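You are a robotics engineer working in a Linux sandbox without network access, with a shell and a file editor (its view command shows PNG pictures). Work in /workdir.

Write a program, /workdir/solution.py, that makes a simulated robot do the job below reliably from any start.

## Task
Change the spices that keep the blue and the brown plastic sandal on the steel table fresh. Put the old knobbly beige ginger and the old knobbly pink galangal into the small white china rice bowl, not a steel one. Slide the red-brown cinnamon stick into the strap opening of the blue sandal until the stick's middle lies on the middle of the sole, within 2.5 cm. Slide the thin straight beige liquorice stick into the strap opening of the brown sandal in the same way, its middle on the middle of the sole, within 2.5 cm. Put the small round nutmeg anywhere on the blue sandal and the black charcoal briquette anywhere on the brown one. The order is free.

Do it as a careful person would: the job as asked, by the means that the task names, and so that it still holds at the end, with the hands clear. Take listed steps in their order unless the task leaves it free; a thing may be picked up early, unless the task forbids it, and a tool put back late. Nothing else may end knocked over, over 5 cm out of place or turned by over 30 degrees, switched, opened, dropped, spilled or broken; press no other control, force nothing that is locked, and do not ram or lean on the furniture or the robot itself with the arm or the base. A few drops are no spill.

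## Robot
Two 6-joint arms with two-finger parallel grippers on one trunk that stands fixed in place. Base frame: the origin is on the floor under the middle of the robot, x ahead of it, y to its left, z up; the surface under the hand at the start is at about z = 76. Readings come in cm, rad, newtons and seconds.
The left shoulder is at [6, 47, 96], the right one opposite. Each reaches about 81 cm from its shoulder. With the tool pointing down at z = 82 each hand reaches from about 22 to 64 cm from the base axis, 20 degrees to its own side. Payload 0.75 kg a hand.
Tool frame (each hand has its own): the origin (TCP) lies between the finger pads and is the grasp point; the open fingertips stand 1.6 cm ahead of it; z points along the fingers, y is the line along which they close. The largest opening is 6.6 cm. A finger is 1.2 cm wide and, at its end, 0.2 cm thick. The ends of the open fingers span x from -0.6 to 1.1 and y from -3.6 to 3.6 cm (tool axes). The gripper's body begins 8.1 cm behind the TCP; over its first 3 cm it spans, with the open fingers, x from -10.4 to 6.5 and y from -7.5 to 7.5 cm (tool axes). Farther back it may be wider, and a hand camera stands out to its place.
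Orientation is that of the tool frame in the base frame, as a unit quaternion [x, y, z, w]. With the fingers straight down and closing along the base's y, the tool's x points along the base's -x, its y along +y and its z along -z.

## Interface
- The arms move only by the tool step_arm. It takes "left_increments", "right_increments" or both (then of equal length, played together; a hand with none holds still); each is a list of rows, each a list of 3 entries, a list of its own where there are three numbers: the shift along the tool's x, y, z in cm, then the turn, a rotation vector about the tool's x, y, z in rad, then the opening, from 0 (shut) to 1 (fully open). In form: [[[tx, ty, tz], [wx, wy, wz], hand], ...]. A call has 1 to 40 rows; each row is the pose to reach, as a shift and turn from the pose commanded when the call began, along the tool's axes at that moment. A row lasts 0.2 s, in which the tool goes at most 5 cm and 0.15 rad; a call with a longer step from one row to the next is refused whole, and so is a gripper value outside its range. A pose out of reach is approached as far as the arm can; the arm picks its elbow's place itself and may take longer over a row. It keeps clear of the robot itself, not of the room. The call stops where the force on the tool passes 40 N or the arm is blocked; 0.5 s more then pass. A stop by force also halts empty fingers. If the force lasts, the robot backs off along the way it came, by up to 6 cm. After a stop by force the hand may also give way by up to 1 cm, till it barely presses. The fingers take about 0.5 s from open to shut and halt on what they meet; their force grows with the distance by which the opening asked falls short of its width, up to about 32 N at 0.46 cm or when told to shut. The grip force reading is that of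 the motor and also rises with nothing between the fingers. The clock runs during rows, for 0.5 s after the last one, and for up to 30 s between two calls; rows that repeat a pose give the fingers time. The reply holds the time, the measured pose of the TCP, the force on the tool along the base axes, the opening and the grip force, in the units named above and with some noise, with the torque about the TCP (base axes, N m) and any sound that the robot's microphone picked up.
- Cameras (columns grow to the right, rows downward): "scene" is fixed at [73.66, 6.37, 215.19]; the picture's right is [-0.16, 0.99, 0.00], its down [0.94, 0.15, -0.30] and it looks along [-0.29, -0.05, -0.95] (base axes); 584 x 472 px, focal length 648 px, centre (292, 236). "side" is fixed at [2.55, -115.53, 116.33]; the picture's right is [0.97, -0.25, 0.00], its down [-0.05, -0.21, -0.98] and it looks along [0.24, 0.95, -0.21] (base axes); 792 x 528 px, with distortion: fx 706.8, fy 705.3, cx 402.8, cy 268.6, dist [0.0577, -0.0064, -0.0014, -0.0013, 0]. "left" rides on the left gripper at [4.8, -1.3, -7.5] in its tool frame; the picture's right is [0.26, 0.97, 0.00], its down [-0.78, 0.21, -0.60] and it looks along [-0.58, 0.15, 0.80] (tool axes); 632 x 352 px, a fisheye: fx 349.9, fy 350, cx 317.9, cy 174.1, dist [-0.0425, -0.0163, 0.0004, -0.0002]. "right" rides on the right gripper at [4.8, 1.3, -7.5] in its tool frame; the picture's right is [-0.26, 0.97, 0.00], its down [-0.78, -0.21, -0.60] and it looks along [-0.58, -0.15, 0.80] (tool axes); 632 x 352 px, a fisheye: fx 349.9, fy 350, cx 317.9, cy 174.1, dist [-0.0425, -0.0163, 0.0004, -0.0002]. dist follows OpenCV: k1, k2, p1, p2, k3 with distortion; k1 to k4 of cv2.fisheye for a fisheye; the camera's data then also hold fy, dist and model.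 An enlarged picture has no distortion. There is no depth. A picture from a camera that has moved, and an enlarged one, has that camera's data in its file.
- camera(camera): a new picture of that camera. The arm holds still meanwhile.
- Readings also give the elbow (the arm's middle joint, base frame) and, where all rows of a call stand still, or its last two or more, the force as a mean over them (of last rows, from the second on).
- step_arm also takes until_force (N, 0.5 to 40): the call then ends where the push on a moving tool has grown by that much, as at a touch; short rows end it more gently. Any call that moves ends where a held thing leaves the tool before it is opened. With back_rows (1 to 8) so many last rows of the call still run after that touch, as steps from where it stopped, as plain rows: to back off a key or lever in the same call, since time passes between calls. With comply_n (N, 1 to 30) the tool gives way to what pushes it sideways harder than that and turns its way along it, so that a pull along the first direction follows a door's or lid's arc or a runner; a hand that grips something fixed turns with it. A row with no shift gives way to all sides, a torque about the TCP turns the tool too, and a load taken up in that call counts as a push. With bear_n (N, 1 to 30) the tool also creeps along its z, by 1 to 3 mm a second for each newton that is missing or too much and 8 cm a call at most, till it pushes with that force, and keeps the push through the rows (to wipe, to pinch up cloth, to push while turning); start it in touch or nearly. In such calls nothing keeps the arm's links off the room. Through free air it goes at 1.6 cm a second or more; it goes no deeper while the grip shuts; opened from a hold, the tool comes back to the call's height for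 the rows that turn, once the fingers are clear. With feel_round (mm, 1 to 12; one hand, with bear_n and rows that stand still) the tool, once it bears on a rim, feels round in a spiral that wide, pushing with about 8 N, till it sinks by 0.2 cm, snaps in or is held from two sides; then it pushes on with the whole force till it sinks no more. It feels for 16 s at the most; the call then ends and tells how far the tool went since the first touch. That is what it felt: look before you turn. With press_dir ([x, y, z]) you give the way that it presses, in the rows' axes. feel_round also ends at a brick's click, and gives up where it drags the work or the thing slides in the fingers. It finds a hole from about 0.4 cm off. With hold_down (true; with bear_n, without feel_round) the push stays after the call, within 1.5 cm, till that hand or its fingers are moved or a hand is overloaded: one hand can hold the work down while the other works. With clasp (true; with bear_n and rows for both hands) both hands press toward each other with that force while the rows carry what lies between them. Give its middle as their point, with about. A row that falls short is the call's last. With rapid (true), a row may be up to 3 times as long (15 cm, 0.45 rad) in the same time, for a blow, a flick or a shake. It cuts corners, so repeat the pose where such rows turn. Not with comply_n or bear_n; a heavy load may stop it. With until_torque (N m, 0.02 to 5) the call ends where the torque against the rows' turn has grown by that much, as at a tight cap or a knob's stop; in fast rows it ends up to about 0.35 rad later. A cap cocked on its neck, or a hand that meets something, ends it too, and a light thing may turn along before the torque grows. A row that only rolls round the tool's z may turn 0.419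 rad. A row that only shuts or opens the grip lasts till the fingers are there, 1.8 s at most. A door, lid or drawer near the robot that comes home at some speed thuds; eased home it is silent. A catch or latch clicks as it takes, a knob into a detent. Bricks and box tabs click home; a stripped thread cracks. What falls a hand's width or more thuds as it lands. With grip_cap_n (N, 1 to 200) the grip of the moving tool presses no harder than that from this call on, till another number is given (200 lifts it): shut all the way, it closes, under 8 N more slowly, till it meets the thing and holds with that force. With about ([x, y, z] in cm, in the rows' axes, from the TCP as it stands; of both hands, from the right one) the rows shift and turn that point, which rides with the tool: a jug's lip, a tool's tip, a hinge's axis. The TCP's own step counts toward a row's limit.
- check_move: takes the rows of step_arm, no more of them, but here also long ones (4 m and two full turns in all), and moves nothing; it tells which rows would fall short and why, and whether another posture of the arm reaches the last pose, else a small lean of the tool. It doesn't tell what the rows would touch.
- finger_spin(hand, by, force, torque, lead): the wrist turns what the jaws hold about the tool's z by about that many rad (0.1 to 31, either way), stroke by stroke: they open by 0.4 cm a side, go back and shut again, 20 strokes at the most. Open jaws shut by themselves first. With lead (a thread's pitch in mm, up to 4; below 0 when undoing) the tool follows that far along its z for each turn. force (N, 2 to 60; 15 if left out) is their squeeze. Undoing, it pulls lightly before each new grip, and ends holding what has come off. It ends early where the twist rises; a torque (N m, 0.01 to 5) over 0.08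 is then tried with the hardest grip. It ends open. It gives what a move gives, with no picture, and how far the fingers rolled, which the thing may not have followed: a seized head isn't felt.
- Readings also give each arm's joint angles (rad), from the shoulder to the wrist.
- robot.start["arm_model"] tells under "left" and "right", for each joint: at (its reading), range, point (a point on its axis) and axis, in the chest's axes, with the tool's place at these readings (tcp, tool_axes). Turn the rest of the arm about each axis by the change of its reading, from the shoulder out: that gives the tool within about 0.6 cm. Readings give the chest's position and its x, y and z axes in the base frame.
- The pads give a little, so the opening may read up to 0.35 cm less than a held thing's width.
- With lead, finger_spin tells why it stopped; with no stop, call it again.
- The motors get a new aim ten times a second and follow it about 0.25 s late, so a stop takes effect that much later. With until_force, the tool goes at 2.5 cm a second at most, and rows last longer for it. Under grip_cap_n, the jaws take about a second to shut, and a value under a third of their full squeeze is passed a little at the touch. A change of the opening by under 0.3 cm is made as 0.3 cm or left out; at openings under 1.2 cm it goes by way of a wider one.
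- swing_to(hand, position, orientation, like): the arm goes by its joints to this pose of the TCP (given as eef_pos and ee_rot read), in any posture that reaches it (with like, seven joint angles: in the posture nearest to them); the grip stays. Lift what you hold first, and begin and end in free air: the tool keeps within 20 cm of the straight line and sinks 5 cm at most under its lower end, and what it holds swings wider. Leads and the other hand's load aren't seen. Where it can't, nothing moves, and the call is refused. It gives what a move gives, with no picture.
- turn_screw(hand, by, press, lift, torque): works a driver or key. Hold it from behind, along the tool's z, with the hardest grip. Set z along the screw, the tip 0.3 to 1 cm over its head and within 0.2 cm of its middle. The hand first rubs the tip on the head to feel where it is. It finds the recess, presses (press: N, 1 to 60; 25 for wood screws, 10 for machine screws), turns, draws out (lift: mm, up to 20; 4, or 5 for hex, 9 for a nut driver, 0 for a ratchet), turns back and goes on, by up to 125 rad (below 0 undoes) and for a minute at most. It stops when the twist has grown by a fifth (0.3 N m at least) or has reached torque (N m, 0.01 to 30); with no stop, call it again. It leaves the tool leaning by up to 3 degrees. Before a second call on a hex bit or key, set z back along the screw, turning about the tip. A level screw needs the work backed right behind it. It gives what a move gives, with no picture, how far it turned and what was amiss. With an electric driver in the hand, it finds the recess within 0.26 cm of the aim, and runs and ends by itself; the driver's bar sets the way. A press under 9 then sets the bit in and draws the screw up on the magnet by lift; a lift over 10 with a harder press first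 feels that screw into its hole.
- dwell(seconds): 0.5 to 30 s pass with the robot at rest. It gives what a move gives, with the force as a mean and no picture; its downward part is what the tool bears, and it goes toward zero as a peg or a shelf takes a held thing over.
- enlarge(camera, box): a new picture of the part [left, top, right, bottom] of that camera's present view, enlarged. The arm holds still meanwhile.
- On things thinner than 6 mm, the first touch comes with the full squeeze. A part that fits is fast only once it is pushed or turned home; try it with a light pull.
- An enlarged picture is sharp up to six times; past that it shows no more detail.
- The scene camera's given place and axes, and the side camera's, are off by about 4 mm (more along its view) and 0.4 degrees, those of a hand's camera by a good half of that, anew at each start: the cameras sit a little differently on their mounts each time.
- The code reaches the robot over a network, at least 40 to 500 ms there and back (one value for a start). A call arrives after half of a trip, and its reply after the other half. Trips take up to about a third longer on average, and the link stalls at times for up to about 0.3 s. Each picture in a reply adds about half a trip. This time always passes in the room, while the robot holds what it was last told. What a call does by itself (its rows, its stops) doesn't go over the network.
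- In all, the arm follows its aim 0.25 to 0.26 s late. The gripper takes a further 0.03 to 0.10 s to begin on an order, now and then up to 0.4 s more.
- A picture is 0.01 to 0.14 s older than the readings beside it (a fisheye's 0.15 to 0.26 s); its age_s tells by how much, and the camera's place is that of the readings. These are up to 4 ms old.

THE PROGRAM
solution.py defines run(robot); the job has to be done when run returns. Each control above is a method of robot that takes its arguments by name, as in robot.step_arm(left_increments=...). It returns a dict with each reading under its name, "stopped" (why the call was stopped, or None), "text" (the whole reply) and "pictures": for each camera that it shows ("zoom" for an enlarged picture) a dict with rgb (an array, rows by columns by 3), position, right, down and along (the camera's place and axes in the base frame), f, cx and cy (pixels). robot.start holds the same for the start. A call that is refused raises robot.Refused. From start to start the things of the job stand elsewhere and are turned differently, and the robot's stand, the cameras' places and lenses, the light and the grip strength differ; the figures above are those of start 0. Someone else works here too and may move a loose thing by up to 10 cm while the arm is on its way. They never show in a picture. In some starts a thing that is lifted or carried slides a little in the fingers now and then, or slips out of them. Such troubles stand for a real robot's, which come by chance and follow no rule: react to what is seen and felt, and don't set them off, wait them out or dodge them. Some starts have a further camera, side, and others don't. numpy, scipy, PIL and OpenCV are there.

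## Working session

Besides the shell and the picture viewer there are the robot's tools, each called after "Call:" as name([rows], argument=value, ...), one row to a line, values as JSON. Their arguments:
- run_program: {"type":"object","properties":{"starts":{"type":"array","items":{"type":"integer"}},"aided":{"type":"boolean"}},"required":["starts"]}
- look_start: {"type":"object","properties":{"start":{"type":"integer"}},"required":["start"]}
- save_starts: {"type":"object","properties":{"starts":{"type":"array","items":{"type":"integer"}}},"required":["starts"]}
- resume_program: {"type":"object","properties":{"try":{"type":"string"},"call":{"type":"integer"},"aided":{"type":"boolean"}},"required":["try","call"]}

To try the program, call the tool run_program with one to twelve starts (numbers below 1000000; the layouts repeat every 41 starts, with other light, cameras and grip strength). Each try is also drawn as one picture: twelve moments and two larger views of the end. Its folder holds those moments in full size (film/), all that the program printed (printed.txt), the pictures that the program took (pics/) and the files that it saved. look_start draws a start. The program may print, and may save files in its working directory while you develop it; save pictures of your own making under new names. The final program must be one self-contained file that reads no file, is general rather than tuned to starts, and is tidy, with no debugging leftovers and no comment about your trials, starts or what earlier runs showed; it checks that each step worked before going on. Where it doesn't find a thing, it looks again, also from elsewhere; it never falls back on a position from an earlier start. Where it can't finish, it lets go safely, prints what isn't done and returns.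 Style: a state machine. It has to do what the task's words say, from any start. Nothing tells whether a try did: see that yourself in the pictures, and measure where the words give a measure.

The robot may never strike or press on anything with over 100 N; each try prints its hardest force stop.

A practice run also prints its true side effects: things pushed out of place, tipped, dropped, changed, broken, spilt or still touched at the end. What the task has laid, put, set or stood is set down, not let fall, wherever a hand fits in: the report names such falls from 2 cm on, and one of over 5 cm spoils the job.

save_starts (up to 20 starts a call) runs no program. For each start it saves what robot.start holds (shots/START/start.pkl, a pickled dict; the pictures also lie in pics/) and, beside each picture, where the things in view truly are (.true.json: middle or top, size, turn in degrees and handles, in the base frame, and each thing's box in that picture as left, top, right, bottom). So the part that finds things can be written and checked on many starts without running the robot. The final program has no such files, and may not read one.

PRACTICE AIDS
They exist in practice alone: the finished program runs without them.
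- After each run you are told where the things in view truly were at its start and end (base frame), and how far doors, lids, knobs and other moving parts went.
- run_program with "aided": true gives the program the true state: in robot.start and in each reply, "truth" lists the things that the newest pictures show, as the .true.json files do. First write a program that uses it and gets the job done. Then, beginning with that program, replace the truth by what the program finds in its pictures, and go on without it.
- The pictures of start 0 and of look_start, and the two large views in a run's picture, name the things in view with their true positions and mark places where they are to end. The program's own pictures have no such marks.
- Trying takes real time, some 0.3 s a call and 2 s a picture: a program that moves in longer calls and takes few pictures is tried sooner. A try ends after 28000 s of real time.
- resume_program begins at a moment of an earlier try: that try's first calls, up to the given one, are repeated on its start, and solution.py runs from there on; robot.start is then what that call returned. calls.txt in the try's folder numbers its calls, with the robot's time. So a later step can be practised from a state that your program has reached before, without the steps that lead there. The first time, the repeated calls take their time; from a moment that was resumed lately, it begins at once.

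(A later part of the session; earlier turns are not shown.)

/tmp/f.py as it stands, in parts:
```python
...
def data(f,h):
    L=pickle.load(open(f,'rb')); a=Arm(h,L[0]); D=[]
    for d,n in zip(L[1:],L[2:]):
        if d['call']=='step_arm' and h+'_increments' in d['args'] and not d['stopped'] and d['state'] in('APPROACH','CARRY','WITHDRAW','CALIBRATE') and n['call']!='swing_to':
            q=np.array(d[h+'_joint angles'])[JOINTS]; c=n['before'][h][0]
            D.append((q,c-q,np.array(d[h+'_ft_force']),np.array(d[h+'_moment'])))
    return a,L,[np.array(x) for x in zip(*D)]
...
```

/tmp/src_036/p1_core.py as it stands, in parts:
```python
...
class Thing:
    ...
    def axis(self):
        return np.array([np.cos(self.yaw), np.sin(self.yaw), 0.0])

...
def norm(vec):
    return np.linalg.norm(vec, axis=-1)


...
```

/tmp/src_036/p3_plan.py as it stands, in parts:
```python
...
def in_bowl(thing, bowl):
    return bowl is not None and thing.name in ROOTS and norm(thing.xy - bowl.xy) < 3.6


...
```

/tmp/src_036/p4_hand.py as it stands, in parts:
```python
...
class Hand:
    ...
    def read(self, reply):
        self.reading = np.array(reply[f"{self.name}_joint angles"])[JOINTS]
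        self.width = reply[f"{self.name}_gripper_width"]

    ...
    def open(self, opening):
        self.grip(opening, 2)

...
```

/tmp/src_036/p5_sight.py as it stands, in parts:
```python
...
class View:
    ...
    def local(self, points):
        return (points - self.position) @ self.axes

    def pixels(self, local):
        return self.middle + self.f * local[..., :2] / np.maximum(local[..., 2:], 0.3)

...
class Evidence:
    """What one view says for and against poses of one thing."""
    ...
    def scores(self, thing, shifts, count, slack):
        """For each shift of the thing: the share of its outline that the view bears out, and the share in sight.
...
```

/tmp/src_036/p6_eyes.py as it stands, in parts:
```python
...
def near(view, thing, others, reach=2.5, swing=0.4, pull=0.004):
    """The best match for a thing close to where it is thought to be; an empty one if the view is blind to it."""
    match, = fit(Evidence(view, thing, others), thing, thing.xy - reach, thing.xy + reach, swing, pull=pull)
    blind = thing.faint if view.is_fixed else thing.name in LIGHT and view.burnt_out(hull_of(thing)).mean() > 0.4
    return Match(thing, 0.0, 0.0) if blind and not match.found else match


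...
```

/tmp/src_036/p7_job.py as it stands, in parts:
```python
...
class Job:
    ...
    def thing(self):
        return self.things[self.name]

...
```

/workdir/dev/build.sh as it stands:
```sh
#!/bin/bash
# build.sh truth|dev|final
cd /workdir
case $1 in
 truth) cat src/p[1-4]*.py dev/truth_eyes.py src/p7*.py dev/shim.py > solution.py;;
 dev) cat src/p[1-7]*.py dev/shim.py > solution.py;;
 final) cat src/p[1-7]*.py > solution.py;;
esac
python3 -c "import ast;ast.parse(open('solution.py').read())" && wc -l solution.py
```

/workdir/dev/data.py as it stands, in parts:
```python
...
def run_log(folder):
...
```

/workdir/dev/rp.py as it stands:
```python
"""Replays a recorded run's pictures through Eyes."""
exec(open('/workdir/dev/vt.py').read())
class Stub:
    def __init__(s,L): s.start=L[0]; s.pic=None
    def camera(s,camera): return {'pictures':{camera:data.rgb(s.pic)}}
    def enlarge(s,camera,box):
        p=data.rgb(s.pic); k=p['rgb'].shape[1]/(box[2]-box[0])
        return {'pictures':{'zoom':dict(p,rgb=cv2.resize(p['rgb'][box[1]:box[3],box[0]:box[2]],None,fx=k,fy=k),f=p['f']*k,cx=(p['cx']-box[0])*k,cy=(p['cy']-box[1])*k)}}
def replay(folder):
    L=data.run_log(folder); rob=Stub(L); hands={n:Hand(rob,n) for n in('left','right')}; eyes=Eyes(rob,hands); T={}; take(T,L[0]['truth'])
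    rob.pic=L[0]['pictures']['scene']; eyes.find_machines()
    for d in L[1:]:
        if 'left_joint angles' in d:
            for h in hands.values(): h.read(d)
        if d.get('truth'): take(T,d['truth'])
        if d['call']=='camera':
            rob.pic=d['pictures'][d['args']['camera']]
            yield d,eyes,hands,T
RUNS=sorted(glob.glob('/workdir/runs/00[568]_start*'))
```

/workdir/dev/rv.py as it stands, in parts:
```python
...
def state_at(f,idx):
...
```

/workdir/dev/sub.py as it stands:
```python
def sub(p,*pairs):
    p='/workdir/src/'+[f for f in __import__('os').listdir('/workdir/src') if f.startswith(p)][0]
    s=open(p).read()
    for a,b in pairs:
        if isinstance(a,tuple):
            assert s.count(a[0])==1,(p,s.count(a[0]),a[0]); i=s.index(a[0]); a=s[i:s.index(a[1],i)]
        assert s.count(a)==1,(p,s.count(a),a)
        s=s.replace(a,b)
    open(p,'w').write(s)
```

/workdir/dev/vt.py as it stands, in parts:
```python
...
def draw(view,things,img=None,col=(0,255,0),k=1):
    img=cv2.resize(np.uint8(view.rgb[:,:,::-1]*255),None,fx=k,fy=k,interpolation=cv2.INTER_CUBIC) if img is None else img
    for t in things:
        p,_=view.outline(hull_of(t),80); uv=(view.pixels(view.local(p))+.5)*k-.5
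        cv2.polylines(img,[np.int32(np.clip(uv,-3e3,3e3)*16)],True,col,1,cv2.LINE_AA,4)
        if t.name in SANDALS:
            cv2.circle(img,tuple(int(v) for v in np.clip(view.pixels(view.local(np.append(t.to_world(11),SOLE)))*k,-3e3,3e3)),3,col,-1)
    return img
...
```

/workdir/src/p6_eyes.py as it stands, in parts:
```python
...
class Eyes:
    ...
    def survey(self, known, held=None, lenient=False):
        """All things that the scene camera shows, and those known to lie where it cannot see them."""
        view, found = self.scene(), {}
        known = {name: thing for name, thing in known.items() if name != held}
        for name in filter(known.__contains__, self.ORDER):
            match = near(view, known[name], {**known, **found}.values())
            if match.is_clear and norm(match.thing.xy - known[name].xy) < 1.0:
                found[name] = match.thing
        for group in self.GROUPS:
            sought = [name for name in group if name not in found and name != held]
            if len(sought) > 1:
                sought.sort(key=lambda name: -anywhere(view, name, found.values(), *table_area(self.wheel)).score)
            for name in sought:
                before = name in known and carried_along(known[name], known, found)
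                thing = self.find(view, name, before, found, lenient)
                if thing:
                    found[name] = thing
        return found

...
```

View /workdir/view/a.png

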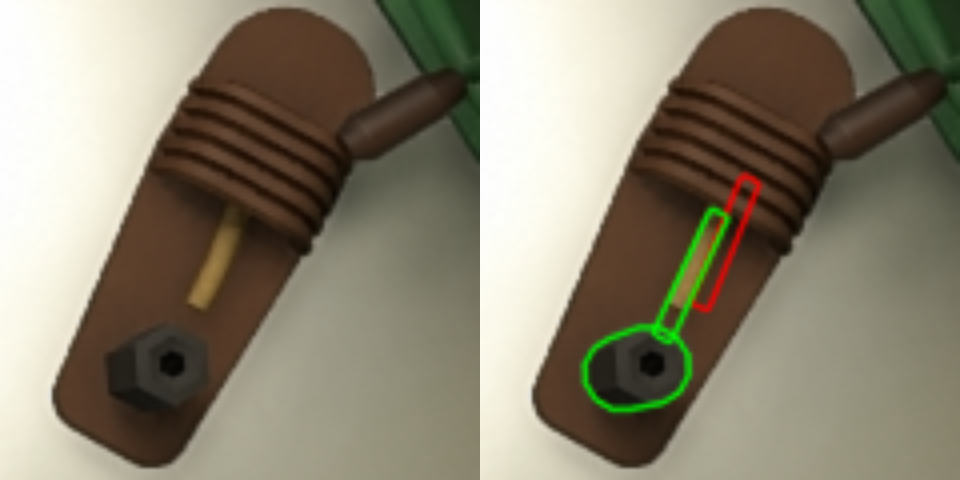

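```bash
cd /workdir; cat > /tmp/q.py <<'E'
exec(open('/workdir/dev/rv.py').read().split("if __name__")[0])
d,eyes,hands,K,T,v=state_at('/workdir/runs/037_start1325',175)
k=K['liquorice']
for oth in (list(K.values()),[t for t in K.values() if t.name!='charcoal']):
    e=Evidence(v,k,oth); s=np.arange(-3,2.1,.5)
    sc,seen=e.scores(k,s[:,None]*k.axis[:2],64,.1)
    print(np.round(sc,2),np.round(seen,2)); m=near(v,k,oth); print(m.thing.xy,m.score,m.seen,m.quality)
e=Evidence(v,k,K.values()); E=e.image
c=v.pixels(v.local(T['liquorice'].centre)).astype(int)
img=np.uint8(np.clip(np.dstack([E[...,0]*100,E[...,1]*255,E[...,1]*255]),0,255)); raw=np.uint8(v.rgb[...,::-1]*255)
cv2.imwrite('/workdir/view/a.png',np.hstack([cv2.resize(x[c[1]-50:c[1]+50,c[0]-50:c[0]+50],None,fx=4,fy=4) for x in (raw,draw(v,[k],img))]))
E
python3 /tmp/q.py
```

```text
[0.41 0.47 0.52 0.53 0.52 0.51 0.58 0.54 0.45 0.39 0.34] [0.62 0.68 0.71 0.73 0.72 0.74 0.71 0.67 0.61 0.55 0.49]
[63.25 15.05] 0.53632486 0.7354659 0.7292315
[0.22 0.31 0.39 0.43 0.45 0.48 0.6  0.54 0.45 0.39 0.34] [1.   1.   0.97 0.94 0.86 0.8  0.74 0.67 0.61 0.55 0.49]
[62.37 16.33] 0.59948826 0.73422706 0.8164889
```

View /workdir/view/a.png

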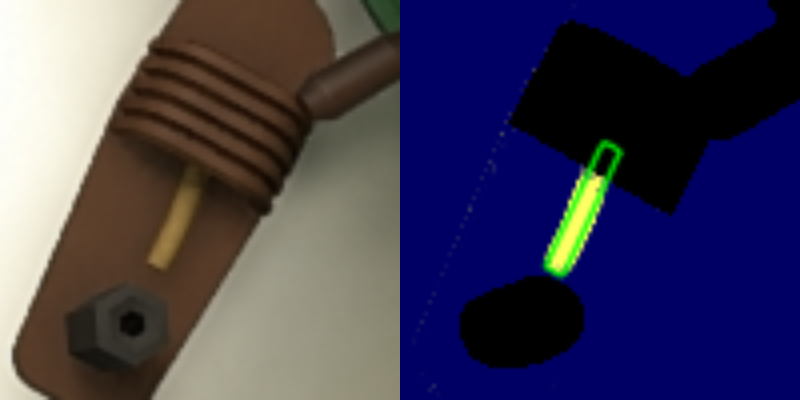

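```bash
cd /workdir; python3 - <<'E'
exec(open('/workdir/dev/sub.py').read())
sub('p6',("""            match = near(view, known[name], {**known, **found}.values())
""","""            match = near(view, known[name], {**known, **found}.values(), pull=0.02 if known[name].sure else 0.004)
"""))
E
dev/build.sh dev
cat > /tmp/q.py <<'E'
import glob,multiprocessing as mp
exec(open('/workdir/dev/rv.py').read().split("if __name__")[0])
def one(f):
    L=data.run_log(f); out=[]
    idx=[d['index'] for d in L if d['state']=='SURVEY' and d['call']=='camera' and d.get('things')]
    for i in idx[1::2]+idx[-1:]:
        d,eyes,hands,K,T,v=state_at(f,i)
        for n,k in K.items():
            if k.sure and not in_bowl(k,K.get('bowl')):
                a,b=(near(v,k,K.values(),pull=p) for p in (.004,.02))
                if norm(a.thing.xy-b.thing.xy)>.3 or a.is_clear!=b.is_clear:
                    out.append('%s %d %s old d%.1f q%.2f new d%.1f q%.2f'%(f[-4:],i,n,norm(a.thing.xy-k.xy),a.quality,norm(b.thing.xy-k.xy),b.quality))
    return out
with mp.Pool(4) as p:
    for o in p.imap(one,sorted(glob.glob('/workdir/runs/03[67]_*'))):
        for l in o: print(l)
E
nproc; time python3 /tmp/q.py
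```

```text
2390 solution.py
2
1312 88 bowl old d0.5 q0.61 new d0.0 q0.65
1316 92 bowl old d0.6 q0.76 new d0.2 q0.73
1321 173 bowl old d0.7 q0.48 new d0.3 q0.53
1325 175 liquorice old d1.5 q0.73 new d0.0 q0.82
real	0m40.099s
user	1m15.872s
sys	0m1.876s
```

```bash
cd /workdir; python3 dev/sm.py runs/037_* | cut -c1-420
```

```text
037_start1316 scals | 19 gal:l3.3 aigckps | 44 gin:r6.4* aigckps | 68 gin:l1.9 aigckps | 92 liq:l0.4 aigckps | 119 cin:r1.6 aigckRELOCckps | 153 nut:r0.8 aigckps | 183 cha:l0.5 aigckps | 208 cha:FINISHED 
    moved: 
    sticks [[0.3, -0.3], [0.1, -0.3]] belief [[0.4, -0.2], [0.3, -0.4]] on sole [-3.3, -3.1] bowl [0.6, 1.8]
037_start1321 scals | 19 gal:MAKE_REACHABLE REACHaiSHOVEs | 33 gal:l7.2 aigckps | 57 gin:r4.0 aigc!LETGOs | 71 gin:r8.5 aigckps | 99 liq:r4.0 aigckps | 129 bro:sandal0.5 aiSHOVEs | 144 cin:r0.3 aigckps | 174 nut:r0.0 aigckps | 198 cha:l7.5 aigckps | 229 cha:FINISHED 
    moved:  [29 SHOVE bro gal 8.0] [29 SHOVE bro bro 8.1] [138 SHOVE bro liq 8.3] [138 SHOVE bro bro 7.7]
    sticks [[-0.7, -0.5], [0.3, 0.2]] belief [[-0.3, -0.7], [0.6, 0.3]] on sole [-3.8, -3.1] bowl [0.4, 1.6]
037_start1323 scals | 19 gal:l2.8 aigckps | 43 gin:l2.1 aigckps | 66 liq:l0.1 aigckps | 92 cin:r0.4 aigckps | 119 nut:r0.2 aigckps | 143 cha:l2.7 aigckps | 175 cha:FINISHED 
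    moved: 
    sticks [[0.4, -0.1], [-0.3, 0.4]] belief [[0.3, 0.0], [0.1, 0.3]] on sole [-3.6, -3.1] bowl [0.7, 1.6]
037_start1325 scals | 18 gal:l7.5 aigckps | 41 gin:l1.5 aigckps | 64 liq:l4.8 aigckps | 92 cin:r0.6 aigckps | 122 nut:r0.0 aigckps | 147 cha:l1.1 aigckps | 175 liq:MAKE_REACHABLE REACH | 175 liq:FINISHED 
    moved: 
    sticks [[-0.8, -0.6], [0.6, 0.1]] belief [[-1.0, -0.6], [0.8, 0.0]] on sole [-3.7, -3.6] bowl [0.5, 1.6]
037_start1327 scals | 18 gal:l2.1 aigckps | 41 gin:r2.9 aigckps | 66 liq:r0.2 aigckps | 92 cin:r2.8 aigckps | 121 nut:r0.4 aigckps | 147 cha:r1.5 aigckps | 178 cha:FINISHED 
    moved: 
    sticks [[-0.1, -0.6], [0.2, -0.3]] belief [[-0.1, -0.8], [0.3, -0.4]] on sole [-3.3, -3.7] bowl [0.4, 2.0]
037_start1328 scals | 19 gal:MAKE_REACHABLE REACHaigckps | 45 gal:l6.4 aigckps | 72 gin:MAKE_REACHABLE REACHaigckps | 101 gin:l4.2 aigckps | 130 liq:r3.7 aigckps | 161 cin:r4.2 aigckps | 191 nut:r1.6 aigckps | 219 cha:l0.7 aigckps | 250 cha:FINISHED 
    moved:  [184 PLACE cin blu 0.6]
    sticks [[-0.2, -0.2], [-0.7, 0.1]] belief [[-0.1, -0.4], [-0.6, -0.0]] on sole [-2.9, -3.8] bowl [0.7, 1.3]
037_start1329 scals | 19 gal:r2.9 aigckps | 46 gin:r0.8 aigckps | 66 liq:r3.9 aigckRELOCckps | 101 cin:r0.5 aigckps | 134 nut:r0.0 aigckps | 160 cha:r0.2 aigckps | 184 cha:FINISHED 
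    moved: 
    sticks [[0.4, 0.2], [0.6, 0.4]] belief [[0.8, -0.3], [0.6, 0.2]] on sole [-3.3, -2.4] bowl [0.3, 2.0]
037_start1330 scals | 18 gal:l5.7 aigckps | 41 gin:r6.1* aigckps | 68 gin:l1.9 aigckps | 90 liq:r1.2 aigckps | 119 cin:r1.8 aigckps | 151 nut:r0.1 aigckps | 179 cha:l1.2 aigckps | 209 cha:FINISHED 
    moved: 
    sticks [[-0.2, -0.0], [0.2, -0.3]] belief [[-0.6, -0.2], [0.5, -0.3]] on sole [-3.7, -3.6] bowl [0.6, 1.4]
```

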